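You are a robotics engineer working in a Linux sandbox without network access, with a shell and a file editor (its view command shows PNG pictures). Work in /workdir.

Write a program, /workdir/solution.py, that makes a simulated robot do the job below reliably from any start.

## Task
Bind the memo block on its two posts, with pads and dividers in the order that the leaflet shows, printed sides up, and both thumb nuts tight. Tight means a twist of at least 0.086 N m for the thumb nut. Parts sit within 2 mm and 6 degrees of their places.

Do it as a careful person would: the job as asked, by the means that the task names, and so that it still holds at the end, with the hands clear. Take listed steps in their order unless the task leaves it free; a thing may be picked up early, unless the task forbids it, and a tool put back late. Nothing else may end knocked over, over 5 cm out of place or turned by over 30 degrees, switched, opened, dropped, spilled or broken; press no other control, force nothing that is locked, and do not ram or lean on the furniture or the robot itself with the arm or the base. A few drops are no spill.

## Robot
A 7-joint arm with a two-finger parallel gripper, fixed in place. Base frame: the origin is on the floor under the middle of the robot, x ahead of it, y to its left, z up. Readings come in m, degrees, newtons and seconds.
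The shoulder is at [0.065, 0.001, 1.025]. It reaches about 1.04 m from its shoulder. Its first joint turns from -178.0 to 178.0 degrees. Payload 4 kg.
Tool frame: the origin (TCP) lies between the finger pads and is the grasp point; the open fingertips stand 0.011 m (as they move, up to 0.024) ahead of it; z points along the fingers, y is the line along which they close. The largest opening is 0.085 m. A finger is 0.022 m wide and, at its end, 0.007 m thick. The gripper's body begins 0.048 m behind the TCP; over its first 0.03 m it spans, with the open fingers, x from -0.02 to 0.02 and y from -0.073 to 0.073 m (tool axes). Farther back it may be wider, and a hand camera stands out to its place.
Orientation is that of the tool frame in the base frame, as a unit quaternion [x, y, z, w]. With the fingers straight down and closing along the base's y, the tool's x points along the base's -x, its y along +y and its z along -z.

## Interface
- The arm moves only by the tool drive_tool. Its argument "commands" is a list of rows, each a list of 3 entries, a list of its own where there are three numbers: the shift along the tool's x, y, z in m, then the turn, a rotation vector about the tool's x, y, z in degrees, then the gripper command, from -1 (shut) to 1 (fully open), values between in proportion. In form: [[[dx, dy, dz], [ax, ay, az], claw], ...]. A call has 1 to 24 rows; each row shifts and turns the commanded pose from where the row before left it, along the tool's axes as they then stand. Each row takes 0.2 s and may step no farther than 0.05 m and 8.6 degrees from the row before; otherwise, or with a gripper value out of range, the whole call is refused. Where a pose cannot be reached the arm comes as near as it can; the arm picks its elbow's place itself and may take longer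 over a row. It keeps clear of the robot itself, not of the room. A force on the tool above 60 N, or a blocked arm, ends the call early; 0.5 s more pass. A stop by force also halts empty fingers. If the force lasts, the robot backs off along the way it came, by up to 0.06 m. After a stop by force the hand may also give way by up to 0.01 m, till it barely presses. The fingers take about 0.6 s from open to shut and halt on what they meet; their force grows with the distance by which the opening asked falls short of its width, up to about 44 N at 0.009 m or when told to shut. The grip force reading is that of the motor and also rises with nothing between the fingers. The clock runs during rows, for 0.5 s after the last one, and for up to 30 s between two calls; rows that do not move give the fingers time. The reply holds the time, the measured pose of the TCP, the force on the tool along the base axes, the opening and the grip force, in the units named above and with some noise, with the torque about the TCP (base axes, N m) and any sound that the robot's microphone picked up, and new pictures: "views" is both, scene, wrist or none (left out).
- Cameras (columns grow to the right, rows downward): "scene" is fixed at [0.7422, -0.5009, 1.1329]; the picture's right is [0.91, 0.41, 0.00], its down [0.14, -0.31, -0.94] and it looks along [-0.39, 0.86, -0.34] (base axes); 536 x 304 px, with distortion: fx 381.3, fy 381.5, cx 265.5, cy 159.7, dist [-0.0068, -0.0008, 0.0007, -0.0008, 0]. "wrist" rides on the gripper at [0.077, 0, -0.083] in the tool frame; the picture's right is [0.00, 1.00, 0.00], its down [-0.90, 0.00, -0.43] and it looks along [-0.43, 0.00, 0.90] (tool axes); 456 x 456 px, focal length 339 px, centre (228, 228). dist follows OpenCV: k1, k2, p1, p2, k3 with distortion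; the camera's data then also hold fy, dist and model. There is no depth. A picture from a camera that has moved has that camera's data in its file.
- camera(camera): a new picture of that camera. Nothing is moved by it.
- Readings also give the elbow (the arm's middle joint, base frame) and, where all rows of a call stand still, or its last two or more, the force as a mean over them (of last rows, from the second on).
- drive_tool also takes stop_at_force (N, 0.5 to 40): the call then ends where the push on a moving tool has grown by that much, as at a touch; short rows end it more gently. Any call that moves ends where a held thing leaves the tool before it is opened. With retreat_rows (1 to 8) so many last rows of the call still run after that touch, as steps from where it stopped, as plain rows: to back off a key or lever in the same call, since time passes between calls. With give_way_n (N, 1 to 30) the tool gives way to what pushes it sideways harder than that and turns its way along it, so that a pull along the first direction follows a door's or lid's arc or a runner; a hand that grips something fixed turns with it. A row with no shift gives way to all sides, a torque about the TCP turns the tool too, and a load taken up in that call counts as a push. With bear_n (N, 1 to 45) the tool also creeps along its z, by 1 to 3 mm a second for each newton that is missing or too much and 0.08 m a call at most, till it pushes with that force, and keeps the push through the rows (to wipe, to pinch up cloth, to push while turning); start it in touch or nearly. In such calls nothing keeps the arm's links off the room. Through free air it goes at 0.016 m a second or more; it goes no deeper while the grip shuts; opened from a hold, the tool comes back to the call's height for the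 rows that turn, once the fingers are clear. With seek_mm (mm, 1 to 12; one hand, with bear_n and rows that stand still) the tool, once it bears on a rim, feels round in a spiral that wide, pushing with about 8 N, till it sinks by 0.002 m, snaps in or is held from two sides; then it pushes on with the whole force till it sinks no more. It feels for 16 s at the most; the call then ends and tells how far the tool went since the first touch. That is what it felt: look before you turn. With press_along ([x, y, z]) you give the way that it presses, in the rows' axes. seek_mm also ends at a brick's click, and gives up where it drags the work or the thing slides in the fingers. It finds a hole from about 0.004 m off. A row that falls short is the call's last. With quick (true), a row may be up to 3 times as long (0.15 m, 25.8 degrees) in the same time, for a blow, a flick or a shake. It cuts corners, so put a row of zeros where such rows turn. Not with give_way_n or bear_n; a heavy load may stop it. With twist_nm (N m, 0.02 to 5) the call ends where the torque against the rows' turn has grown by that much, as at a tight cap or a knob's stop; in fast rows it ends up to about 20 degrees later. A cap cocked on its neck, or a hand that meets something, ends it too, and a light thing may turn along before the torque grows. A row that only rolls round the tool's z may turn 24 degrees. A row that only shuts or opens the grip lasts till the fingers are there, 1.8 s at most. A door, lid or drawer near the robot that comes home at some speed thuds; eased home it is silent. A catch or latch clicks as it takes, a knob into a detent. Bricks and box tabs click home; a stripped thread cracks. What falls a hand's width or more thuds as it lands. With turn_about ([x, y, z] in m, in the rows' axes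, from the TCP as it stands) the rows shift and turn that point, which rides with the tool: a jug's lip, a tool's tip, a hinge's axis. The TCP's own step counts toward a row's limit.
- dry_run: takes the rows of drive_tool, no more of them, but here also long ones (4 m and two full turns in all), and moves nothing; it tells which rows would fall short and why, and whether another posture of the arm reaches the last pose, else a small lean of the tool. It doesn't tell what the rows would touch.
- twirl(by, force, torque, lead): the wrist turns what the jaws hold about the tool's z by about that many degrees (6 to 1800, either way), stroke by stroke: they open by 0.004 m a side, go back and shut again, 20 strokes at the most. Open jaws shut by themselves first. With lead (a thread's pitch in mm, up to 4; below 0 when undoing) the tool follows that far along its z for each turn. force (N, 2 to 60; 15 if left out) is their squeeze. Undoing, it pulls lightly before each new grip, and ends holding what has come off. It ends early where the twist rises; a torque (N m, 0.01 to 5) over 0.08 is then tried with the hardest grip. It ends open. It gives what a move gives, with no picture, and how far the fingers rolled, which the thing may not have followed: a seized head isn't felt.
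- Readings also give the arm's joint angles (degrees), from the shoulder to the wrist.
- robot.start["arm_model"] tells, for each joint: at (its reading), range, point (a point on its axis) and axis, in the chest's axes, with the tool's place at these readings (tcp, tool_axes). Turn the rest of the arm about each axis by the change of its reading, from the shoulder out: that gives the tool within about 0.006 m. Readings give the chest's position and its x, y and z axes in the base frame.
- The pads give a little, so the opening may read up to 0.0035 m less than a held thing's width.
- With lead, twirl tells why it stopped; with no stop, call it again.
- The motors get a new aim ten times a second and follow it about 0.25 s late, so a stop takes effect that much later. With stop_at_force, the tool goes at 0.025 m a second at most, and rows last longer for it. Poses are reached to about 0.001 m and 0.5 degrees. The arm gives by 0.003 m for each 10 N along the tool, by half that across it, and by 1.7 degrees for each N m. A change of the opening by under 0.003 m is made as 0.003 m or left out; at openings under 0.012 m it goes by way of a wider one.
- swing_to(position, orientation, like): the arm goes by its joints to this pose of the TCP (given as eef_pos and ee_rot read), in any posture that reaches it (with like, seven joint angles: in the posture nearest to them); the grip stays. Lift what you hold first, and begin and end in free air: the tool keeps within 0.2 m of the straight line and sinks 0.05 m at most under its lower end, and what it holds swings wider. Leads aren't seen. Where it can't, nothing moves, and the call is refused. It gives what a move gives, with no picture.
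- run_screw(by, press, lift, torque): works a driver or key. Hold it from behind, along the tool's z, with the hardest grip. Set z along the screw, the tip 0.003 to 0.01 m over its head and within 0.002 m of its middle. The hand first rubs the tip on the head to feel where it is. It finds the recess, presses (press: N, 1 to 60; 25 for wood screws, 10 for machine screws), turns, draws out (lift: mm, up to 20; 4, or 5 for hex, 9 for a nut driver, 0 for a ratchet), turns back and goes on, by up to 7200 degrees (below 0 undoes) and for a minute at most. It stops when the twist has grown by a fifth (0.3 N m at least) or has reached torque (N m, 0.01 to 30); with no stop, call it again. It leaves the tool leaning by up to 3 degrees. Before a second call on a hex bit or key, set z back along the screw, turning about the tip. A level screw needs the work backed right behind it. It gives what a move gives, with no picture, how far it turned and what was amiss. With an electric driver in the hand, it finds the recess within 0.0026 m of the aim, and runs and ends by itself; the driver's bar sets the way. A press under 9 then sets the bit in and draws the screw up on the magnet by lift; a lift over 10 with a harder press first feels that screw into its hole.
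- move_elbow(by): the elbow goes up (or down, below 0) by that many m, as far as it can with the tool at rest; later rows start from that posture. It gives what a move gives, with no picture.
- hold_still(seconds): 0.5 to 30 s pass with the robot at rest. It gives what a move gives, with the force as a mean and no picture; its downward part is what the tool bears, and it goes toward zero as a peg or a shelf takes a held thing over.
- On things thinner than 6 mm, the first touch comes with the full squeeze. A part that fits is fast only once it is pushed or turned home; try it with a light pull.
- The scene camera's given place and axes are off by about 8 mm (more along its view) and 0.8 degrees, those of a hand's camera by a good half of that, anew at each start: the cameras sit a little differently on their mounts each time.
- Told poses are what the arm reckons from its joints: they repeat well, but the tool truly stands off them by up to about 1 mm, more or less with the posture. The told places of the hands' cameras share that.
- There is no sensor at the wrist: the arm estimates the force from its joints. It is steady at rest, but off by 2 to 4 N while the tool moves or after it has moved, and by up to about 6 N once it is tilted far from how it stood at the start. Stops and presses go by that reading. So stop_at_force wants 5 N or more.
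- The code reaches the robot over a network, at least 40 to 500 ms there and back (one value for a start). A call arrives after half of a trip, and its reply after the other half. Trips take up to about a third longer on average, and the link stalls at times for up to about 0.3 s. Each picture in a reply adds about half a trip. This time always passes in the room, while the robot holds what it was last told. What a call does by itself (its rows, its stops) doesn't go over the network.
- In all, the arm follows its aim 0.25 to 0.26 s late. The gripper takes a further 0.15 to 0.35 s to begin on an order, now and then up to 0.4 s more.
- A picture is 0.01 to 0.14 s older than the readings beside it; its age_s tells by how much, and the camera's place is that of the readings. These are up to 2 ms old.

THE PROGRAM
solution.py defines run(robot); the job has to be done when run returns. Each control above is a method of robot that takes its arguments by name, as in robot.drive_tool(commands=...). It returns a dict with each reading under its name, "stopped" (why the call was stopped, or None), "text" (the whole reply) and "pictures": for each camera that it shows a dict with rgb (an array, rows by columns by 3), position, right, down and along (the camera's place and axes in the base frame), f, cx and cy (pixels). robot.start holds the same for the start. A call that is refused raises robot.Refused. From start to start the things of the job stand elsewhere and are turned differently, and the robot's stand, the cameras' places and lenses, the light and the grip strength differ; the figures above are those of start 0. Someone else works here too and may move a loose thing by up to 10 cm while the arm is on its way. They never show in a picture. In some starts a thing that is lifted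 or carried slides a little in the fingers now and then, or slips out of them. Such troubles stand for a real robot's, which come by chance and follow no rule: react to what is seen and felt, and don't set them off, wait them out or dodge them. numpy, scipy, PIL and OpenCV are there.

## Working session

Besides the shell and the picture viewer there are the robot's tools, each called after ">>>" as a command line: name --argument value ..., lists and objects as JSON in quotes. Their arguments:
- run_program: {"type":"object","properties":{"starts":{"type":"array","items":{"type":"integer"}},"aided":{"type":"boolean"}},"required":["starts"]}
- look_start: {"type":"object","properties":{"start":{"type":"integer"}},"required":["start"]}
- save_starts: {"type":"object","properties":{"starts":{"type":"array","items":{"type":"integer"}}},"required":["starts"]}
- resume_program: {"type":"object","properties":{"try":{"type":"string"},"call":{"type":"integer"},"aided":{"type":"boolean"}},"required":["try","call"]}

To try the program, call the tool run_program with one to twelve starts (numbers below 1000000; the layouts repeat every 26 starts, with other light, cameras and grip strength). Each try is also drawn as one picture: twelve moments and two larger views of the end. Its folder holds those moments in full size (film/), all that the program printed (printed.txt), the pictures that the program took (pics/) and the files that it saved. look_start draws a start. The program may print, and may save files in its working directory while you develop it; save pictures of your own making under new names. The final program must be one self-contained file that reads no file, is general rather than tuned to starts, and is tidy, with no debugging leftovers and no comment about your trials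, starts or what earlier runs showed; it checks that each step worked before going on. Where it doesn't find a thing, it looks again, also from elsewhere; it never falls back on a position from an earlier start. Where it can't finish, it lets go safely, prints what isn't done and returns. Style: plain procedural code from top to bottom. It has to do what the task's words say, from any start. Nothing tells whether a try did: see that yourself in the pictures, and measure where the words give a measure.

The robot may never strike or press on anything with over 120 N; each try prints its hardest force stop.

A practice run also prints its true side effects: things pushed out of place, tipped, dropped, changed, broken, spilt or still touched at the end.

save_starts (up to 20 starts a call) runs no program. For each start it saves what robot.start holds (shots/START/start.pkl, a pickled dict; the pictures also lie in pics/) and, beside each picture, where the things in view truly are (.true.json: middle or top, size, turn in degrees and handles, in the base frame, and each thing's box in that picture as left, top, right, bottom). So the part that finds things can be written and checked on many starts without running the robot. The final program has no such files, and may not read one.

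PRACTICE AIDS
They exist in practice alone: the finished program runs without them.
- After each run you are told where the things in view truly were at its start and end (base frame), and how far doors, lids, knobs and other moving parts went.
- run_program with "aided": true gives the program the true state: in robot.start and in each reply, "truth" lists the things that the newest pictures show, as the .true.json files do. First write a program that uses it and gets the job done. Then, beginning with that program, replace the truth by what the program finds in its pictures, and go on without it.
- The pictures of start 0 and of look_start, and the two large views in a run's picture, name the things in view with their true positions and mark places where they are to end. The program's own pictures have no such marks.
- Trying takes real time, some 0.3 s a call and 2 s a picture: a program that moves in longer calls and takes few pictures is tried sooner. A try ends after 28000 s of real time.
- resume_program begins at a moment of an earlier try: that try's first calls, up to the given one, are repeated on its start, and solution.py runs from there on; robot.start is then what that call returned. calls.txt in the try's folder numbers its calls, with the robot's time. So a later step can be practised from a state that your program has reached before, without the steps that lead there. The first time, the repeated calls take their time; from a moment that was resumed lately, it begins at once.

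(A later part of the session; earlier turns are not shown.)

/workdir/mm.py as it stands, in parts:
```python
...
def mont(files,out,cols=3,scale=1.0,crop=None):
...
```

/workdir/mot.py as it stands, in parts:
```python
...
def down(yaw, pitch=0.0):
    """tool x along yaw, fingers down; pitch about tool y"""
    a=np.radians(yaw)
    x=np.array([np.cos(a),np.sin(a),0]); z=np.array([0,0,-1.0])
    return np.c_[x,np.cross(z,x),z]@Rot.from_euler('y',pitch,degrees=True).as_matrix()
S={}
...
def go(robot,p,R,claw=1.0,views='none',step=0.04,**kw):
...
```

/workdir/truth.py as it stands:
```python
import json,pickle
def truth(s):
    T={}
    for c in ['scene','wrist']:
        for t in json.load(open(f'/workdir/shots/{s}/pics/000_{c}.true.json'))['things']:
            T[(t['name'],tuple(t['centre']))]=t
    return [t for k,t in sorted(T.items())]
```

View /workdir/tmp/m.png

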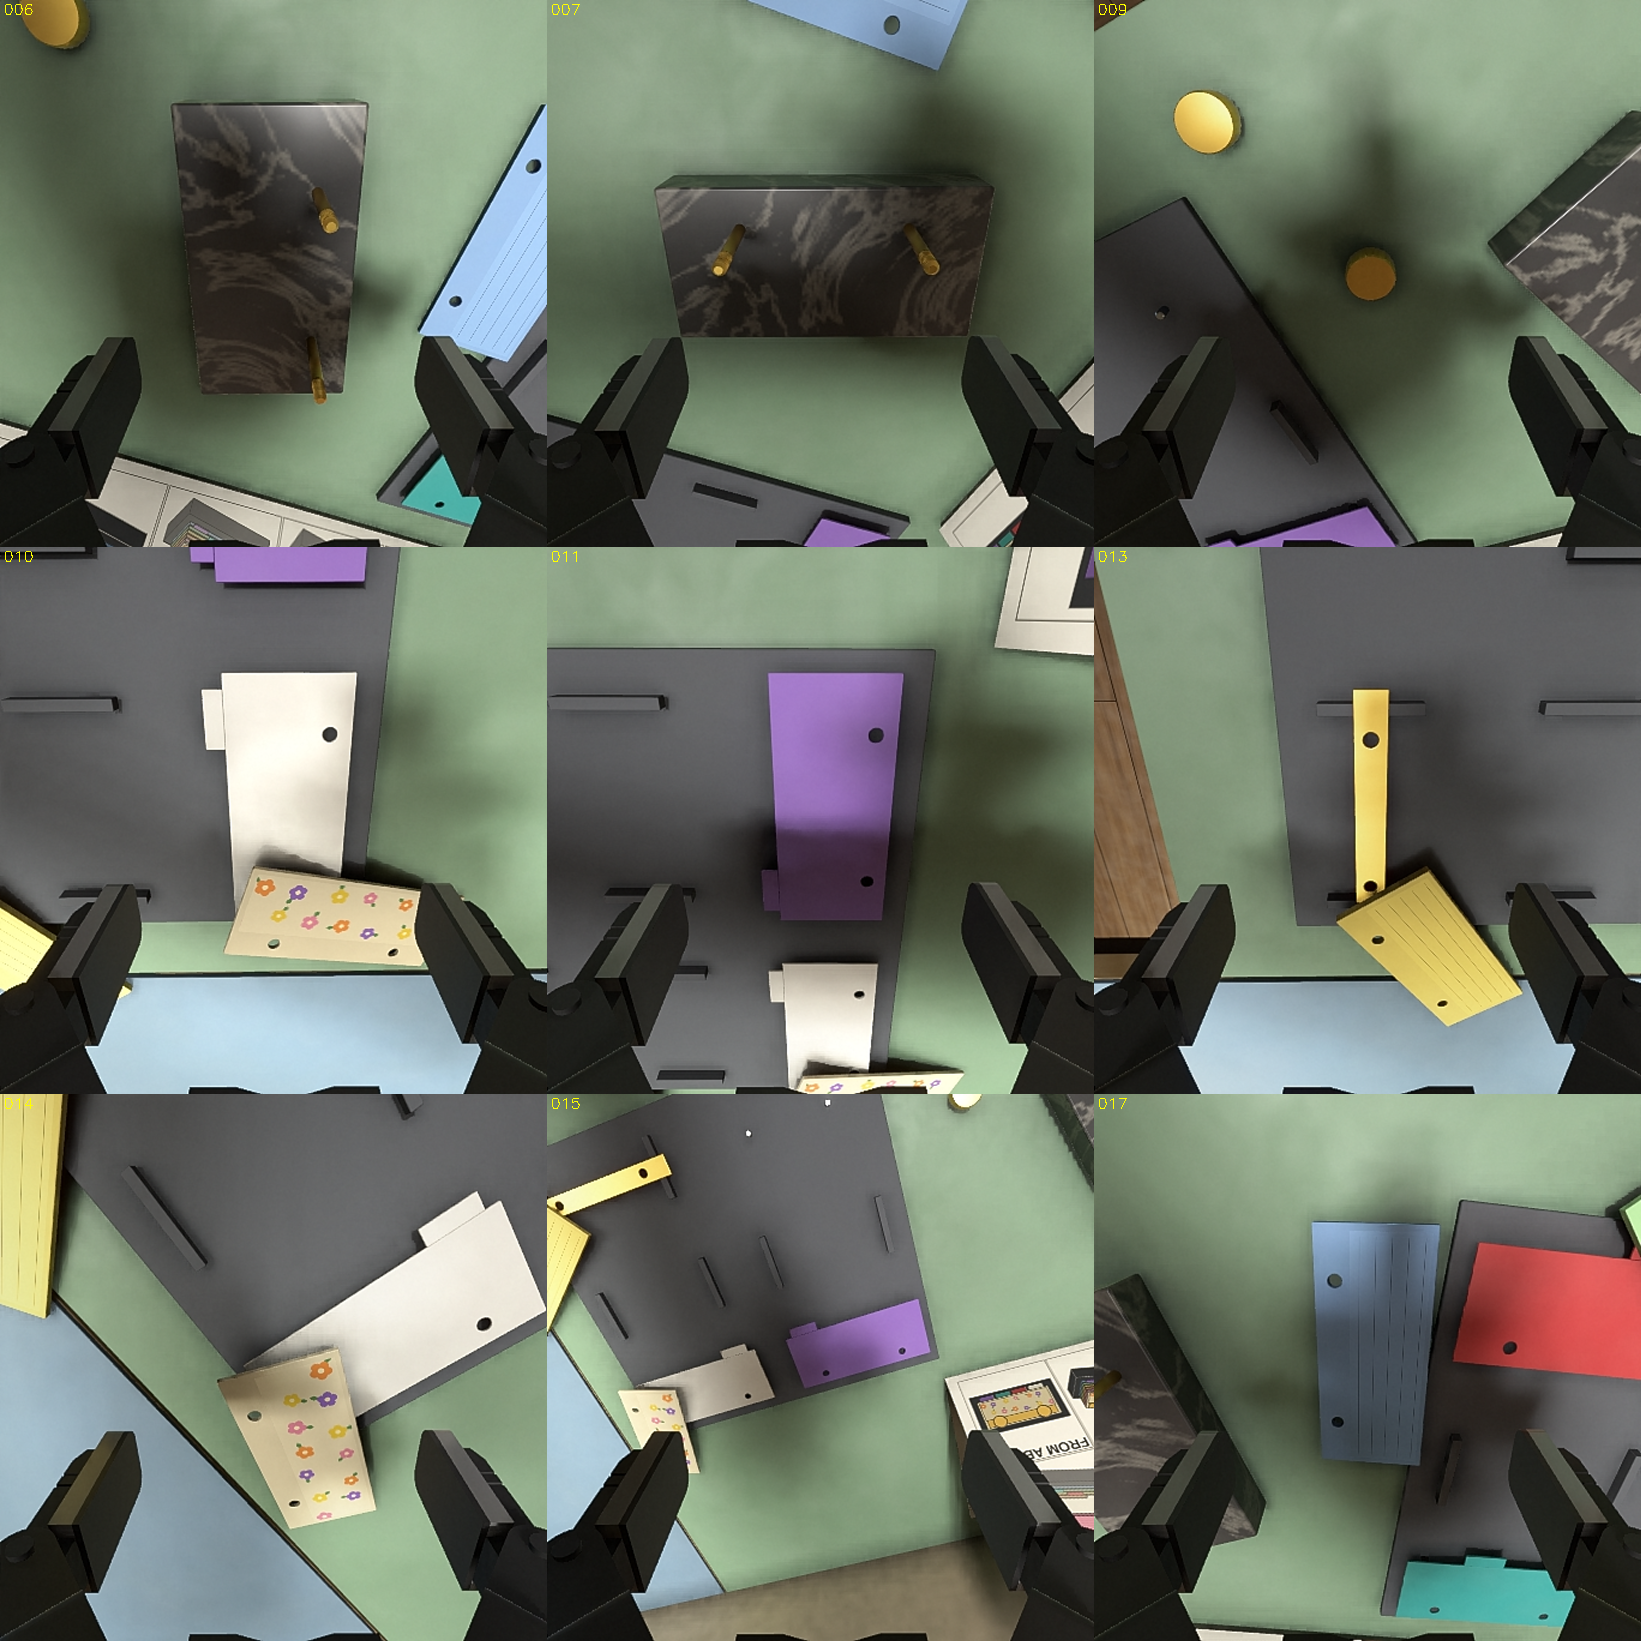

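>>> save_starts --starts '[26,27,34,37,38,45,51,52,78,1000,1001,50008]'

```text
shots/26: start.pkl, pics/000_scene.true.json, pics/000_wrist.true.json
shots/27: start.pkl, pics/000_scene.true.json, pics/000_wrist.true.json
shots/34: start.pkl, pics/000_scene.true.json, pics/000_wrist.true.json
shots/37: start.pkl, pics/000_scene.true.json, pics/000_wrist.true.json
shots/38: start.pkl, pics/000_scene.true.json, pics/000_wrist.true.json
shots/45: start.pkl, pics/000_scene.true.json, pics/000_wrist.true.json
shots/51: start.pkl, pics/000_scene.true.json, pics/000_wrist.true.json
shots/52: start.pkl, pics/000_scene.true.json, pics/000_wrist.true.json
shots/78: start.pkl, pics/000_scene.true.json, pics/000_wrist.true.json
shots/1000: start.pkl, pics/000_scene.true.json, pics/000_wrist.true.json
shots/1001: start.pkl, pics/000_scene.true.json, pics/000_wrist.true.json
shots/50008: start.pkl, pics/000_scene.true.json, pics/000_wrist.true.json
```

```bash
cd /workdir; python3 - <<'E'
from truth import truth
import numpy as np
for s in range(26):
    o=[]
    for t in truth(s):
        c=np.array(t['centre']); r=np.hypot(c[0]-0.06,c[1]); az=np.degrees(np.arctan2(c[1],c[0]-0.06))
        rel=(t['yaw']-az+90)%180-90
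        if 'board' in t['name'] or 'leaflet' in t['name']: continue
        if r>0.72 or t['tilt']>13 or ('nut' in t['name'] and t['tilt']>0): o.append(f"{t['name'].split()[0]} r{r:.2f} rel{rel:.0f} t{t['tilt']} z{t['foot_top_z'][0]:.3f}-{t['foot_top_z'][1]:.3f}")
    print(s,sum('nut' in t['name'] for t in truth(s)),'; '.join(o))
for a,b in [(0,26),(0,52),(8,34),(12,1000),(11,37)]:
    print(a,b)
    for s in (a,b): print([(t['name'].split()[0],t['centre'],t['yaw']) for t in truth(s)][:4])
E
```

```text
0 2 orange r0.74 rel-57 t10 z0.740-0.766
1 2 floral r0.73 rel-42 t9 z0.740-0.758; green r0.65 rel35 t17 z0.740-0.760; orange r0.82 rel-82 t7 z0.740-0.760; teal r0.72 rel73 t0 z0.753-0.755; thumb r0.54 rel-7 t11 z0.738-0.757; white r0.78 rel-58 t0 z0.753-0.755
2 2 floral r0.77 rel17 t13 z0.740-0.769
3 2 green r0.74 rel-41 t5 z0.740-0.751; orange r0.80 rel12 t7 z0.740-0.760
4 2 floral r0.73 rel-39 t11 z0.740-0.759; orange r0.79 rel-9 t3 z0.740-0.752
5 2 blue r0.36 rel-16 t17 z0.740-0.763; orange r0.77 rel25 t0 z0.740-0.744; yellow r0.54 rel26 t20 z0.740-0.763
6 2 floral r0.79 rel18 t17 z0.740-0.764; pink r0.74 rel68 t0 z0.740-0.744; white r0.76 rel-52 t0 z0.753-0.755; yellow r0.62 rel11 t14 z0.740-0.769
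7 2 orange r0.81 rel26 t0 z0.740-0.744; white r0.75 rel-60 t0 z0.753-0.755; yellow r0.84 rel21 t8 z0.740-0.762
8 2 pink r0.44 rel-18 t19 z0.740-0.761; thumb r0.90 rel80 t0 z0.740-0.753; white r0.73 rel-56 t0 z0.753-0.755
9 2 blue r0.77 rel-55 t4 z0.740-0.755; white r0.72 rel-63 t0 z0.753-0.755; yellow r0.81 rel68 t0 z0.740-0.744
10 2 green r0.40 rel-80 t17 z0.740-0.760
11 2 green r0.60 rel41 t16 z0.740-0.761
12 2 blue r0.89 rel39 t0 z0.740-0.744; purple r0.73 rel-72 t0 z0.753-0.755; thumb r0.50 rel6 t40 z0.736-0.763; white r0.79 rel-62 t0 z0.753-0.755; yellow r0.79 rel-79 t19 z0.740-0.769
13 2 blue r0.74 rel-6 t9 z0.740-0.765; orange r0.82 rel-57 t18 z0.740-0.760
14 2 floral r0.69 rel33 t14 z0.740-0.772; green r0.65 rel-28 t15 z0.740-0.765; orange r0.81 rel-86 t15 z0.740-0.757; pink r0.50 rel-32 t16 z0.735-0.773; purple r0.76 rel-68 t0 z0.753-0.755; red r0.50 rel62 t16 z0.750-0.768; white r0.83 rel-58 t0 z0.753-0.755
15 2 orange r0.84 rel-35 t0 z0.740-0.744
16 2 
17 2 green r0.58 rel16 t15 z0.740-0.769; pink r0.78 rel-24 t7 z0.740-0.758
18 2 pink r0.73 rel68 t6 z0.746-0.763; thumb r0.49 rel22 t34 z0.737-0.761
19 2 green r0.45 rel22 t15 z0.740-0.767; red r0.45 rel47 t15 z0.750-0.767; thumb r0.72 rel-73 t0 z0.740-0.753
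20 2 floral r0.82 rel24 t0 z0.755-0.757; orange r0.78 rel-17 t12 z0.740-0.766; purple r0.73 rel-70 t0 z0.753-0.755; white r0.79 rel-60 t0 z0.753-0.755
21 2 floral r0.73 rel-49 t5 z0.740-0.749
22 2 floral r0.80 rel9 t3 z0.740-0.749
23 2 blue r0.41 rel71 t19 z0.740-0.763; orange r0.72 rel83 t14 z0.740-0.768; yellow r0.75 rel-19 t7 z0.740-0.760
24 1 floral r0.72 rel18 t18 z0.740-0.770
25 2 orange r0.77 rel84 t11 z0.740-0.763; thumb r0.86 rel22 t0 z0.740-0.753
0 26
[('blue', [0.115, 0.451, 0.757], 115.0), ('brass', [0.541, -0.002, 0.754], -46.0), ('floral', [0.674, 0.266, 0.744], 15.0), ('green', [0.01, 0.553, 0.755], -48.0)]
[('blue', [0.115, 0.451, 0.757], 115.0), ('brass', [0.541, -0.002, 0.754], -46.0), ('floral', [0.674, 0.266, 0.744], 15.0), ('green', [0.01, 0.553, 0.755], -48.0)]
0 52
[('blue', [0.115, 0.451, 0.757], 115.0), ('brass', [0.541, -0.002, 0.754], -46.0), ('floral', [0.674, 0.266, 0.744], 15.0), ('green', [0.01, 0.553, 0.755], -48.0)]
[('blue', [0.115, 0.451, 0.757], 115.0), ('brass', [0.541, -0.002, 0.754], -46.0), ('floral', [0.674, 0.266, 0.744], 15.0), ('green', [0.01, 0.553, 0.755], -48.0)]
8 34
[('blue', [0.207, 0.692, 0.754], -125.0), ('brass', [0.653, 0.019, 0.754], -44.0), ('floral', [0.733, -0.011, 0.749], 97.0), ('green', [0.161, 0.531, 0.754], 132.0)]
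[('blue', [0.207, 0.692, 0.754], -125.0), ('brass', [0.653, 0.019, 0.754], -44.0), ('cover', [0.664, 0.137, 0.746], -44.0), ('floral', [0.733, -0.011, 0.749], 97.0)]
12 1000
[('blue', [0.345, 0.845, 0.742], 110.0), ('brass', [0.689, 0.092, 0.754], -45.0), ('cover', [0.701, 0.21, 0.746], -45.0), ('floral', [0.778, 0.028, 0.745], -160.0)]
[('blue', [0.345, 0.845, 0.742], 110.0), ('brass', [0.689, 0.092, 0.754], -45.0), ('cover', [0.701, 0.21, 0.746], -45.0), ('floral', [0.778, 0.028, 0.745], -160.0)]
11 37
[('blue', [0.398, 0.246, 0.757], 27.0), ('brass', [0.439, -0.301, 0.754], -91.0), ('floral', [0.574, -0.13, 0.753], 29.0), ('green', [0.419, 0.479, 0.751], 94.0)]
[('blue', [0.398, 0.246, 0.757], 27.0), ('brass', [0.439, -0.301, 0.754], -91.0), ('floral', [0.574, -0.13, 0.753], 29.0), ('green', [0.419, 0.479, 0.751], 94.0)]
```

```bash
cd /workdir; cat mot.py > solution.py; cat >> solution.py <<'E'
Z=[0,0,0]
def show(tag,r):
    S['r']=r
    print(tag,r['clock'],r['eef_pos'],r['ee_rot'],'F',r['contact_force'],'T',r['ft_torque'],'gap',r['finger_gap'],r['grip_force'],r['stopped'])
    return r
def run(robot):
    S['r']=robot.start
    R=down(225)
    go(robot,[0.36,0.24,0.85],R)
    for i in range(3): show('hold',robot.hold_still(seconds=0.5))
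    for i in range(3): show('zero',robot.drive_tool(commands=[[Z,Z,1]],views='none'))
    for i in range(3): show('x.5mm',robot.drive_tool(commands=[[[0.0005,0,0],Z,1]],views='none'))
    for i in range(2): show('x40mm',robot.drive_tool(commands=[[[0.04*(1-2*i),0,0],Z,1]]+[[Z,Z,1]]*2,views='none'))
    show('hold',robot.hold_still(seconds=0.5))
    r=robot.camera(camera='wrist'); print(r.keys(), r['text'])
    for c in (1,0.6,0.3,0.2,0,-0.4,-0.7,-1):
        go(robot,[0.36,0.24,0.775],R,c)
        show('c%.1f'%c,robot.drive_tool(commands=[[Z,Z,c]]*2,views='none'))
        r=show('touch',robot.drive_tool(commands=[[[0,0,0.002],Z,c]]*16,views='none',stop_at_force=5))
        if c==1: print(r['text'])
        show('hold',robot.hold_still(seconds=0.5))
        show('zero',robot.drive_tool(commands=[[Z,Z,c]]*2,views='none'))
    go(robot,[0.36,0.24,0.85],R,1)
    r=robot.dry_run(commands=[[[-0.5,0,0],Z,1]]); print(r)
    r=robot.swing_to(position=[0.3,0.4,0.95],orientation=list(Rot.from_matrix(down(60)).as_quat())); print(r['text'])
    show('hold',robot.hold_still(seconds=0.5))
E
python3 - <<'E'
import pickle,glob
for s in list(range(26))+[26,52,78]:
    d=pickle.load(open(f'/workdir/shots/{s}/start.pkl','rb')); w=d['pictures']['wrist']
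    print(s,w['f'],w['cx'],w['cy'],w.get('dist'),d['pictures']['scene']['f'],d['pictures']['scene']['dist'][0],d['arm_model']['point'][0],d['arm_model']['range'][3],end=' | \n' if s%2 else ' | ')
E
```

```text
0 339.2 228.0 228.0 None 381.3 -0.0068 [0.06, 0.0, -0.1284] [2.0, 145.0] | 1 339.2 228.0 228.0 None 397.1 -0.0068 [0.06, 0.0, -0.1284] [2.0, 145.0] | 
2 339.2 228.0 228.0 None 381.7 -0.0068 [0.06, 0.0, -0.1284] [2.0, 145.0] | 3 339.2 228.0 228.0 None 421.8 -0.0068 [0.06, 0.0, -0.1284] [2.0, 145.0] | 
4 339.2 228.0 228.0 None 421.8 -0.0068 [0.06, 0.0, -0.1284] [2.0, 145.0] | 5 339.2 228.0 228.0 None 349.5 -0.0068 [0.06, 0.0, -0.1284] [2.0, 145.0] | 
6 339.2 228.0 228.0 None 390.7 -0.0068 [0.06, 0.0, -0.1284] [2.0, 145.0] | 7 339.2 228.0 228.0 None 421.8 -0.0068 [0.06, 0.0, -0.1284] [2.0, 145.0] | 
8 339.2 228.0 228.0 None 411.2 -0.0068 [0.06, 0.0, -0.1284] [2.0, 145.0] | 9 339.2 228.0 228.0 None 364.5 -0.0068 [0.06, 0.0, -0.1284] [2.0, 145.0] | 
10 339.2 228.0 228.0 None 371.4 -0.0068 [0.06, 0.0, -0.1284] [2.0, 145.0] | 11 339.2 228.0 228.0 None 362.5 -0.0068 [0.06, 0.0, -0.1284] [2.0, 145.0] | 
12 339.2 228.0 228.0 None 409.6 -0.0068 [0.06, 0.0, -0.1284] [2.0, 145.0] | 13 339.2 228.0 228.0 None 421.8 -0.0068 [0.06, 0.0, -0.1284] [2.0, 145.0] | 
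14 339.2 228.0 228.0 None 421.8 -0.0068 [0.06, 0.0, -0.1284] [2.0, 145.0] | 15 339.2 228.0 228.0 None 388.4 -0.0068 [0.06, 0.0, -0.1284] [2.0, 145.0] | 
16 339.2 228.0 228.0 None 403.3 -0.0068 [0.06, 0.0, -0.1284] [2.0, 145.0] | 17 339.2 228.0 228.0 None 421.8 -0.0068 [0.06, 0.0, -0.1284] [2.0, 145.0] | 
18 339.2 228.0 228.0 None 381.8 -0.0068 [0.06, 0.0, -0.1284] [2.0, 145.0] | 19 339.2 228.0 228.0 None 421.8 -0.0068 [0.06, 0.0, -0.1284] [2.0, 145.0] | 
20 339.2 228.0 228.0 None 421.8 -0.0068 [0.06, 0.0, -0.1284] [2.0, 145.0] | 21 339.2 228.0 228.0 None 386.9 -0.0068 [0.06, 0.0, -0.1284] [2.0, 145.0] | 
22 339.2 228.0 228.0 None 385.0 -0.0068 [0.06, 0.0, -0.1284] [2.0, 145.0] | 23 339.2 228.0 228.0 None 407.5 -0.0068 [0.06, 0.0, -0.1284] [2.0, 145.0] | 
24 339.2 228.0 228.0 None 421.8 -0.0068 [0.06, 0.0, -0.1284] [2.0, 145.0] | 25 339.2 228.0 228.0 None 421.8 -0.0068 [0.06, 0.0, -0.1284] [2.0, 145.0] | 
26 339.2 228.0 228.0 None 421.8 -0.0068 [0.06, 0.0, -0.1284] [2.0, 145.0] | 52 339.2 228.0 228.0 None 363.4 -0.0068 [0.06, 0.0, -0.1284] [2.0, 145.0] | 78 339.2 228.0 228.0 None 406.8 -0.0068 [0.06, 0.0, -0.1284] [2.0, 145.0] | 
```

>>> run_program --starts '[2]'

```text
start 2: the program ran to its end; ended at 77 s after 58 calls; force stops 0; side effects: none; picture: runs/006_start2/film.png
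truly, at the start (base frame, m): memo block base middle [0.403, 0.354, 0.773], turned 68.0 degrees; blue paper pad middle [0.289, 0.397, 0.745], turned -129.0 degrees; purple tab divider middle [0.64, 0.255, 0.754], turned -45.0 degrees; green paper pad middle [0.151, 0.465, 0.757], turned -91.0 degrees; teal tab divider middle [0.326, 0.569, 0.754], turned -45.0 degrees; yellow paper pad middle [0.706, -0.013, 0.751], turned 169.0 degrees; red tab divider middle [0.196, 0.439, 0.754], turned -45.0 degrees; orange paper pad middle [0.27, 0.685, 0.751], turned -141.0 degrees; white tab divider middle [0.746, 0.149, 0.754], turned -45.0 degrees; pink paper pad middle [0.051, 0.612, 0.752], turned 98.0 degrees; floral memo cover middle [0.815, 0.131, 0.754], turned -153.0 degrees; brass binding strip middle [0.618, 0.022, 0.754], turned -45.0 degrees; thumb nut middle [0.403, 0.154, 0.746], turned 1.0 degrees; thumb nut middle [0.441, 0.232, 0.746], turned 124.0 degrees; cover board middle [0.631, 0.14, 0.746], turned -45.0 degrees; memo block leaflet middle [0.563, 0.569, 0.873], turned -46.0 degrees
truly, at the end (base frame, m): memo block base middle [0.403, 0.354, 0.773], turned 68.0 degrees; blue paper pad middle [0.289, 0.397, 0.745], turned -129.0 degrees; purple tab divider middle [0.64, 0.255, 0.754], turned -45.0 degrees; green paper pad middle [0.151, 0.465, 0.757], turned -91.0 degrees; teal tab divider middle [0.326, 0.569, 0.754], turned -45.0 degrees; yellow paper pad middle [0.706, -0.013, 0.751], turned 169.0 degrees; red tab divider middle [0.196, 0.439, 0.754], turned -45.0 degrees; orange paper pad middle [0.27, 0.685, 0.751], turned -141.0 degrees; white tab divider middle [0.746, 0.149, 0.754], turned -45.0 degrees; pink paper pad middle [0.051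, 0.612, 0.752], turned 98.0 degrees; floral memo cover middle [0.815, 0.131, 0.754], turned -153.0 degrees; brass binding strip middle [0.618, 0.022, 0.754], turned -45.0 degrees; thumb nut middle [0.403, 0.154, 0.746], turned 1.0 degrees; thumb nut middle [0.441, 0.232, 0.746], turned 124.0 degrees; pad board middle [0.211, 0.56, 0.746], turned -45.0 degrees; memo block leaflet middle [0.563, 0.569, 0.873], turned -46.0 degrees
6, 33.1, 148.6]
c-0.7 56.5 [0.3605, 0.2402, 0.7747] [-0.382, 0.924, -0.002, 0.001] F [0.2, -0.8, -0.8] T [0.0, 0.13, -0.07] gap 0.0124 0.0 None
touch 58.6 [0.3603, 0.2392, 0.764] [-0.382, 0.924, -0.002, 0.001] F [-0.1, -1.0, 1.7] T [0.02, 0.18, 0.14] gap 0.0124 0.0 stopped in row 7: the force on the tool changed by as much as was asked; the commanded pose now lies on the row's line, as far along as the tool got
hold 59.6 [0.3605, 0.2393, 0.764] [-0.382, 0.924, -0.002, 0.001] F [-0.1, -1.0, 1.3] T [0.01, 0.18, 0.13] gap 0.0124 0.2 None
zero 60.6 [0.3604, 0.2393, 0.764] [-0.382, 0.924, -0.002, 0.001] F [-0.1, -0.9, 1.2] T [0.0, 0.17, 0.15] gap 0.0124 0.1 None
go [0.36  0.24  0.775] err mm [-0.5  0.3  0. ] deg [-0.24  0.27  0.08] t 61.8 F [0.5, 0.0, -0.1] gap 0.0 33.1 j [15.8, 41.0, -32.5, 117.0, 39.3, 33.5, 149.0]
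c-1.0 62.8 [0.3595, 0.2402, 0.775] [-0.382, 0.924, 0.001, -0.003] F [0.4, 0.0, 0.0] T [-0.1, 0.02, -0.02] gap 0.0 32.7 None
touch 64.8 [0.3604, 0.2406, 0.7638] [-0.382, 0.924, 0.001, -0.003] F [-0.3, -1.2, 1.7] T [0.27, -0.04, 0.16] gap 0.0 33.2 stopped in row 8: the force on the tool changed by as much as was asked; the commanded pose now lies on the row's line, as far along as the tool got
hold 65.9 [0.3605, 0.2406, 0.7638] [-0.382, 0.924, 0.001, -0.003] F [-0.3, -1.2, 1.5] T [0.26, -0.07, 0.17] gap 0.0 33.2 None
zero 66.8 [0.3605, 0.2406, 0.7638] [-0.382, 0.924, 0.001, -0.003] F [-0.2, -1.2, 1.4] T [0.28, -0.04, 0.15] gap 0.0 32.8 None
go [0.36 0.24 0.85] err mm [-0.4  0.   0. ] deg [-0.26  0.02  0.08] t 68.1 F [-0.1, -0.8, 1.3] gap 0.0848 0.0 j [8.6, 33.1, -42.2, 113.6, 31.1, 44.9, 156.0]
{'stopped': None, 'text': 'would fall short: row 1 (row 1: joint 7 at its end (1 is at the shoulder); short by 0.166 m and 0.0 degrees; no clear posture reaches the last pose from here)', 'would fall short': 'row 1 (row 1: joint 7 at its end (1 is at the shoulder); short by 0.166 m and 0.0 degrees; no clear posture reaches the last pose from here)', 'pictures': {}}
clock: 75.6
eef_pos: [0.2998, 0.3998, 0.9502]
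ee_rot: [0.866, 0.499, -0.001, -0.002]
contact_force: [-0.6, -1.2, 0.3]
ft_torque: [0.05, -0.02, 0.21]
finger_gap: 0.0848
grip_force: 0.1
joint angles: [88.6, 31.1, 46.6, 91.9, -24.2, 67.5, 23.2]
elbow: [0.0731, 0.2209, 1.3831]
chest position: [-0.0002, -0.0, 1.0247]
chest axes: [[1.0, 0.0, 0.0], [0.0, 1.0, 0.0], [0.0, 0.0, 1.0]]
hold 76.6 [0.2999, 0.3997, 0.95] [0.866, 0.499, -0.001, -0.002] F [-0.5, -1.2, 0.2] T [0.04, -0.02, 0.22] gap 0.0848 0.0 None
```

```bash
cd /workdir; sed -e 's/stopped in row \([0-9]*\).*/STOP \1/' -e 's/ j \[.*//' runs/006_start2/printed.txt | grep -v "^chest\|^elbow\|^joint" | head -62 | cut -c1-170
```

```text
go [0.36 0.24 0.85] err mm [ 0.  -0.3  0.5] deg [-0.21 -0.09 -0.03] t 1.7 F [1.3, 0.0, 0.9] gap 0.0852 0.1
hold 2.8 [0.3598, 0.2399, 0.8505] [-0.383, 0.924, 0.002, 0.0] F [-0.5, -0.4, 1.6] T [-0.02, -0.07, 0.02] gap 0.0852 0.0 None
hold 3.9 [0.3598, 0.2399, 0.8505] [-0.383, 0.924, 0.002, 0.0] F [-0.5, -0.4, 1.7] T [-0.01, -0.04, 0.01] gap 0.0852 0.1 None
hold 4.9 [0.3598, 0.2399, 0.8505] [-0.383, 0.924, 0.002, 0.0] F [-0.5, -0.5, 1.7] T [0.0, -0.04, 0.01] gap 0.0852 0.2 None
zero 5.7 [0.3598, 0.2399, 0.8505] [-0.383, 0.924, 0.002, 0.0] F [-0.4, -0.4, 1.7] T [-0.01, -0.06, 0.03] gap 0.0852 0.0 None
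zero 6.4 [0.3598, 0.2399, 0.8505] [-0.383, 0.924, 0.002, 0.0] F [-0.5, -0.4, 1.7] T [-0.02, -0.02, 0.0] gap 0.0852 0.1 None
zero 7.2 [0.3598, 0.2399, 0.8505] [-0.383, 0.924, 0.002, 0.0] F [-0.4, -0.5, 1.6] T [0.02, -0.05, 0.02] gap 0.0852 0.1 None
x.5mm 7.9 [0.3598, 0.2399, 0.8505] [-0.383, 0.924, 0.002, 0.0] F [-0.4, -0.4, 1.7] T [-0.01, -0.05, 0.02] gap 0.0852 0.1 None
x.5mm 8.9 [0.3597, 0.2389, 0.8503] [-0.383, 0.924, 0.002, 0.0] F [-0.6, 0.0, 0.9] T [0.01, 0.07, 0.04] gap 0.0852 0.0 None
x.5mm 9.7 [0.3586, 0.2391, 0.8505] [-0.383, 0.924, 0.002, 0.0] F [0.4, -0.1, 1.4] T [0.08, 0.11, 0.03] gap 0.0852 0.0 None
x40mm 10.9 [0.3303, 0.2106, 0.8501] [-0.383, 0.924, 0.002, 0.0] F [1.2, 0.0, 0.5] T [-0.11, 0.29, 0.06] gap 0.0852 0.1 None
x40mm 12.1 [0.3589, 0.2385, 0.8499] [-0.383, 0.924, 0.002, -0.001] F [-0.4, -0.9, -0.1] T [0.08, -0.04, 0.25] gap 0.0852 0.0 None
hold 13.4 [0.3589, 0.2385, 0.85] [-0.383, 0.924, 0.002, 0.0] F [-0.4, -0.9, -0.1] T [0.08, -0.01, 0.23] gap 0.0852 0.0 None
dict_keys(['stopped', 'text', 'taken', 'pictures']) taken
go [0.36  0.24  0.775] err mm [0.1 0.9 0.3] deg [ 0.15 -0.06  0.08] t 14.4 F [-1.1, -1.1, 1.6] gap 0.0852 0.0
c1.0 15.4 [0.3597, 0.2401, 0.7749] [-0.383, 0.924, 0.0, 0.001] F [-0.1, -0.9, 1.6] T [0.21, -0.06, 0.15] gap 0.0852 0.0 None
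touch 18.9 [0.3595, 0.2399, 0.7505] [-0.383, 0.924, 0.0, 0.0] F [-0.1, -1.9, 3.3] T [0.15, 0.12, 0.24] gap 0.0852 0.1 STOP 15
clock: 18.9
eef_pos: [0.3595, 0.2399, 0.7505]
ee_rot: [-0.383, 0.924, 0.0, 0.0]
contact_force: [-0.1, -1.9, 3.3]
ft_torque: [0.15, 0.12, 0.24]
finger_gap: 0.0852
grip_force: 0.1
STOP 15
hold 20.0 [0.3595, 0.24, 0.7506] [-0.383, 0.924, 0.0, 0.001] F [-0.5, -1.8, 2.6] T [0.12, 0.1, 0.26] gap 0.0852 0.5 None
zero 20.9 [0.3595, 0.24, 0.7506] [-0.383, 0.924, 0.0, 0.001] F [-0.6, -1.7, 2.7] T [0.11, 0.1, 0.27] gap 0.0852 0.4 None
go [0.36  0.24  0.775] err mm [0.6 0.1 0.3] deg [ 0.12  0.3  -0.03] t 22.2 F [-0.4, -0.8, 0.4] gap 0.0684 0.0
c0.6 23.3 [0.3605, 0.2401, 0.7751] [-0.383, 0.924, -0.002, -0.002] F [-0.3, -0.9, 0.4] T [0.15, 0.01, 0.02] gap 0.0684 0.0 None
touch 26.1 [0.361, 0.2408, 0.7567] [-0.383, 0.924, -0.002, -0.002] F [0.6, -1.1, 3.1] T [-0.04, 0.17, 0.19] gap 0.0684 0.1 STOP 11
hold 27.2 [0.3606, 0.2399, 0.7567] [-0.383, 0.924, -0.002, -0.002] F [0.9, -0.9, 1.5] T [0.15, 0.08, 0.14] gap 0.0684 0.0 None
zero 28.1 [0.3606, 0.2399, 0.7567] [-0.383, 0.924, -0.002, -0.002] F [1.0, -0.9, 1.5] T [0.15, 0.08, 0.15] gap 0.0684 0.0 None
go [0.36  0.24  0.775] err mm [ 0.1  0.6 -0.4] deg [ 0.24 -0.27 -0.03] t 29.4 F [0.4, -0.7, -2.1] gap 0.0552 0.0
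c0.3 30.3 [0.36, 0.2406, 0.7745] [-0.383, 0.924, -0.001, 0.003] F [0.3, -0.8, -2.2] T [-0.13, 0.09, 0.14] gap 0.0552 0.1 None
touch 32.8 [0.3599, 0.2405, 0.7599] [-0.383, 0.924, -0.001, 0.002] F [0.8, -0.8, 2.9] T [0.03, 0.18, 0.38] gap 0.0552 0.1 STOP 10
hold 33.9 [0.3599, 0.2405, 0.7599] [-0.383, 0.924, -0.001, 0.003] F [0.7, -0.8, 2.6] T [0.02, 0.17, 0.39] gap 0.0552 0.2 None
zero 34.8 [0.36, 0.2405, 0.7599] [-0.383, 0.924, -0.001, 0.003] F [0.7, -0.8, 2.6] T [0.01, 0.18, 0.4] gap 0.0552 0.1 None
go [0.36  0.24  0.775] err mm [ 0.  -0.1 -0.2] deg [-0.26  0.02 -0.03] t 36.0 F [0.4, -1.3, 0.8] gap 0.0512 0.0
c0.2 37.0 [0.3599, 0.2399, 0.7747] [-0.383, 0.924, 0.002, -0.001] F [0.4, -1.3, 0.8] T [-0.01, 0.01, -0.06] gap 0.0512 0.2 None
touch 39.5 [0.3601, 0.24, 0.7606] [-0.383, 0.924, 0.002, -0.001] F [-0.3, -1.5, 1.7] T [0.24, -0.09, 0.24] gap 0.0512 0.0 STOP 10
hold 40.6 [0.3602, 0.24, 0.7606] [-0.383, 0.924, 0.002, -0.001] F [-0.2, -1.5, 1.6] T [0.23, -0.1, 0.24] gap 0.0512 0.1 None
zero 41.5 [0.3602, 0.24, 0.7606] [-0.383, 0.924, 0.002, -0.001] F [-0.2, -1.5, 1.6] T [0.21, -0.11, 0.24] gap 0.0512 0.1 None
go [0.36  0.24  0.775] err mm [ 0.1  0.1 -0.1] deg [-0.26  0.02 -0.03] t 42.8 F [-0.6, -1.1, 0.0] gap 0.0424 0.0
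c0.0 43.7 [0.36, 0.2401, 0.7748] [-0.383, 0.924, 0.002, -0.001] F [-0.7, -1.0, 0.0] T [0.09, 0.01, 0.03] gap 0.0424 0.0 None
touch 46.0 [0.3597, 0.2398, 0.762] [-0.383, 0.924, 0.001, 0.0] F [-0.7, -0.7, 3.3] T [0.1, 0.02, 0.29] gap 0.0424 0.1 STOP 9
hold 47.1 [0.3598, 0.2398, 0.762] [-0.383, 0.924, 0.002, -0.001] F [-0.6, -0.7, 2.9] T [0.1, 0.01, 0.28] gap 0.0424 0.1 None
zero 48.0 [0.3598, 0.2398, 0.762] [-0.383, 0.924, 0.002, -0.001] F [-0.6, -0.8, 2.8] T [0.1, 0.02, 0.3] gap 0.0424 0.1 None
go [0.36  0.24  0.775] err mm [ 0.  -0.2  0. ] deg [ 0.26 -0.02  0.08] t 49.3 F [-0.1, -0.4, 0.8] gap 0.0252 0.1
c-0.4 50.2 [0.36, 0.2398, 0.7748] [-0.382, 0.924, -0.002, 0.001] F [0.0, -0.4, 0.8] T [0.05, 0.03, 0.13] gap 0.0252 0.2 None
touch 52.3 [0.3596, 0.2401, 0.7639] [-0.382, 0.924, -0.002, 0.001] F [-0.6, 0.3, 2.4] T [-0.2, -0.24, 0.33] gap 0.0252 0.0 STOP 8
hold 53.4 [0.3597, 0.2403, 0.7639] [-0.382, 0.924, -0.002, 0.001] F [-0.6, 0.5, 2.0] T [-0.19, -0.23, 0.32] gap 0.0252 0.0 None
zero 54.3 [0.3597, 0.2403, 0.7639] [-0.382, 0.924, -0.002, 0.001] F [-0.6, 0.6, 2.0] T [-0.2, -0.22, 0.29] gap 0.0252 0.0 None
go [0.36  0.24  0.775] err mm [ 0.6  0.2 -0.2] deg [ 0.26 -0.02  0.08] t 55.5 F [0.2, -0.8, -0.8] gap 0.0124 0.0
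c-0.7 56.5 [0.3605, 0.2402, 0.7747] [-0.382, 0.924, -0.002, 0.001] F [0.2, -0.8, -0.8] T [0.0, 0.13, -0.07] gap 0.0124 0.0 None
touch 58.6 [0.3603, 0.2392, 0.764] [-0.382, 0.924, -0.002, 0.001] F [-0.1, -1.0, 1.7] T [0.02, 0.18, 0.14] gap 0.0124 0.0 STOP 7
hold 59.6 [0.3605, 0.2393, 0.764] [-0.382, 0.924, -0.002, 0.001] F [-0.1, -1.0, 1.3] T [0.01, 0.18, 0.13] gap 0.0124 0.2 None
zero 60.6 [0.3604, 0.2393, 0.764] [-0.382, 0.924, -0.002, 0.001] F [-0.1, -0.9, 1.2] T [0.0, 0.17, 0.15] gap 0.0124 0.1 None
go [0.36  0.24  0.775] err mm [-0.5  0.3  0. ] deg [-0.24  0.27  0.08] t 61.8 F [0.5, 0.0, -0.1] gap 0.0 33.1
c-1.0 62.8 [0.3595, 0.2402, 0.775] [-0.382, 0.924, 0.001, -0.003] F [0.4, 0.0, 0.0] T [-0.1, 0.02, -0.02] gap 0.0 32.7 None
touch 64.8 [0.3604, 0.2406, 0.7638] [-0.382, 0.924, 0.001, -0.003] F [-0.3, -1.2, 1.7] T [0.27, -0.04, 0.16] gap 0.0 33.2 STOP 8
hold 65.9 [0.3605, 0.2406, 0.7638] [-0.382, 0.924, 0.001, -0.003] F [-0.3, -1.2, 1.5] T [0.26, -0.07, 0.17] gap 0.0 33.2 None
zero 66.8 [0.3605, 0.2406, 0.7638] [-0.382, 0.924, 0.001, -0.003] F [-0.2, -1.2, 1.4] T [0.28, -0.04, 0.15] gap 0.0 32.8 None
```

```bash
cd /workdir; cat > ba0.py <<'E'
import pickle,numpy as np,cv2,time
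from scipy.spatial.transform import Rotation as Rot
from scipy.optimize import least_squares
out=pickle.load(open('runs/004_start2/out.pkl','rb'))
V=[]
for r in out:
    p=r['pictures']['wrist']; Rc=np.c_[p['right'],p['down'],p['along']]
    U,_,Vt=np.linalg.svd(Rc); Rc=U@Vt
    Rt=Rot.from_quat(r['ee_rot']).as_matrix()
    V.append(dict(rgb=p['rgb'],R=Rc,p=np.array(p['position']),f=p['f']))
    if __name__=='__main__': print(np.round(Rt.T@(p['position']-np.array(r['eef_pos'])),4),np.round(Rot.from_matrix(Rt.T@Rc).as_euler('xyz',degrees=True),2),p['age_s'])
sift=cv2.SIFT_create(contrastThreshold=0.015)
for v in V:
    g=cv2.cvtColor(v['rgb'],cv2.COLOR_RGB2GRAY)
    k,d=sift.detectAndCompute(g,None); v['k']=np.array([q.pt for q in k]); v['d']=d
def rays(v,uv,x):
    d=np.c_[(uv-227.5)/v['f'],np.ones(len(uv))]@(v['R']@Rot.from_rotvec(x[3:6]).as_matrix()).T
    return v['p']+v['R']@x[:3],d/np.linalg.norm(d,axis=1)[:,None]
def gap(a,b,ua,ub,x):
    pa,da=rays(a,ua,x);pb,db=rays(b,ub,x); n=np.cross(da,db); s=np.linalg.norm(n,axis=1)
    ta=np.einsum('ij,ij->i',np.cross(pb-pa,db),n)/s**2
    return n@(pb-pa)/s, pa+da*ta[:,None],ta
M=[]
for i in range(len(V)):
  for j in range(i):
    m=[a for a,b in cv2.BFMatcher().knnMatch(V[i]['d'],V[j]['d'],2) if a.distance<0.7*b.distance]
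    if len(m)<3: continue
    ua=V[i]['k'][[q.queryIdx for q in m]];ub=V[j]['k'][[q.trainIdx for q in m]]
    g,P,t=gap(V[i],V[j],ua,ub,np.zeros(6)); ok=(abs(g)<0.02)&(P[:,2]>0.7)&(P[:,2]<1.05)&(t>0.12)&(np.linalg.norm(ua-ub,axis=1)>3)
    if ok.sum()>3: M.append((i,j,ua[ok],ub[ok]))
def res(x): return np.concatenate([gap(V[i],V[j],a,b,x)[0]*1000 for i,j,a,b in M]+[x[:3]/0.02,x[3:]/0.04])
s=least_squares(res,np.zeros(6),loss='cauchy',f_scale=1.0,x_scale=0.01); s=least_squares(res,s.x,loss='cauchy',f_scale=0.3,x_scale=0.01)
X=s.x
if __name__=='__main__':
  print(np.round(X[:3]*1000,2),np.round(np.degrees(X[3:]),3))
  for i,j,a,b in M:
    g,P,t=gap(V[i],V[j],a,b,X); print(i,j,len(g),np.round(np.median(g)*1000,2),np.round(np.median(abs(g))*1000,2),np.round(np.median(P[:,2]),4))
E
python3 ba0.py
```

```text
[ 0.0766 -0.     -0.083 ] [-2.543e+01 -6.000e-02  9.014e+01] 0.016
[ 0.0768  0.0001 -0.0831] [-2.553e+01 -7.000e-02  9.002e+01] 0.034
[ 0.0768 -0.0007 -0.0833] [-2.558e+01 -1.000e-02  9.002e+01] 0.041
[ 0.077  -0.0004 -0.0832] [-2.556e+01  2.000e-02  9.014e+01] 0.027
[ 0.0769 -0.0004 -0.0833] [-2.542e+01 -9.000e-02  9.005e+01] 0.029
[ 0.0767 -0.0002 -0.0833] [-2.547e+01  3.000e-02  9.004e+01] 0.03
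[ 0.0766 -0.0002 -0.0833] [-2.551e+01 -2.000e-02  8.998e+01] 0.017
[ 0.0767  0.     -0.0833] [-2.557e+01  3.000e-02  9.007e+01] 0.034
[ 0.0766  0.0001 -0.0831] [-25.49   0.    90.08] 0.019
[ 0.0767  0.0004 -0.0831] [-25.52   0.1   90.13] 0.016
[ 0.0768 -0.0002 -0.0832] [-2.556e+01 -3.000e-02  9.006e+01] 0.019
[ 0.0769 -0.0003 -0.0833] [-2.559e+01 -3.000e-02  9.011e+01] 0.047
[ 0.0765 -0.0004 -0.0833] [-2.555e+01 -1.000e-02  9.014e+01] 0.024
[-1.73  1.59 -6.75] [-0.56   0.205  0.047]
1 0 171 -0.04 0.2 0.8521
2 0 166 0.1 0.14 0.8237
2 1 95 0.01 0.16 0.8089
3 0 39 -0.14 0.19 0.802
3 1 34 -0.0 0.21 0.8127
3 2 40 -0.15 0.27 0.7892
4 0 9 -0.06 0.19 0.7678
4 2 10 -0.9 0.9 0.7657
4 3 51 0.2 0.23 0.7664
5 0 4 -0.22 0.22 0.7667
5 1 5 0.13 0.13 0.7679
5 3 40 -0.02 0.08 0.7676
5 4 36 0.0 0.07 0.7671
6 3 11 0.05 0.07 0.7668
6 4 18 -0.13 0.15 0.7669
6 5 7 -0.14 0.14 0.7672
10 7 7 -0.89 9.54 0.7625
11 0 15 -0.07 0.19 0.7785
11 2 23 -0.03 0.21 0.7807
11 3 4 -0.05 0.05 0.777
11 8 5 0.79 1.03 0.7544
11 9 5 -0.08 0.08 0.7536
12 4 7 0.03 0.05 0.7671
```

```bash
cd /workdir; cat > geo0.py <<'E'
from ba0 import *
def proj(v,P):
    R=v['R']@Rot.from_rotvec(X[3:6]).as_matrix(); p=v['p']+v['R']@X[:3]
    q=(P-p)@R; return q[...,:2]/q[...,2:]*v['f']+227.5
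def rect(v,c,ax,ay,w,h,res,grid=10):
    xs=np.arange(-w/2,w/2,res)+res/2; ys=np.arange(-h/2,h/2,res)+res/2
    P=np.array(c)+xs[None,:,None]*ax-ys[:,None,None]*ay
    uv=proj(v,P).astype(np.float32)
    im=cv2.remap(v['rgb'][:,:,::-1],uv[...,0],uv[...,1],cv2.INTER_CUBIC)
    for g in range(-200,201,grid):
        x=int(round((g/1000+w/2)/res)); y=int(round((-g/1000+h/2)/res))
        for g2 in range(-200,201,grid):
            y2=int(round((-g2/1000+h/2)/res)); cv2.circle(im,(x,y2),1,(0,0,255) if g and g2 else (255,255,0),-1)
    return im
def axes(y):
    a=np.radians(y); return np.array([np.cos(a),np.sin(a),0]),np.array([-np.sin(a),np.cos(a),0])
if __name__=='__main__':
  import mm
  ims=[rect(V[7],[0.746,0.149,0.755],*axes(-45),0.15,0.08,0.0002),rect(V[8],[0.64,0.255,0.755],*axes(-45),0.15,0.08,0.0002),
  rect(V[9],[0.618,0.022,0.755],*axes(-45),0.15,0.08,0.0002),rect(V[1],[0.326,0.569,0.755],*axes(-45),0.15,0.08,0.0002),
  rect(V[5],[0.403,0.354,0.767],*axes(68),0.15,0.08,0.0002),rect(V[4],[0.403,0.354,0.767],*axes(68),0.15,0.08,0.0002)]
  mm.mont(ims,'tmp/m.png',2)
E
python3 geo0.py
```

```text
(no output)
```

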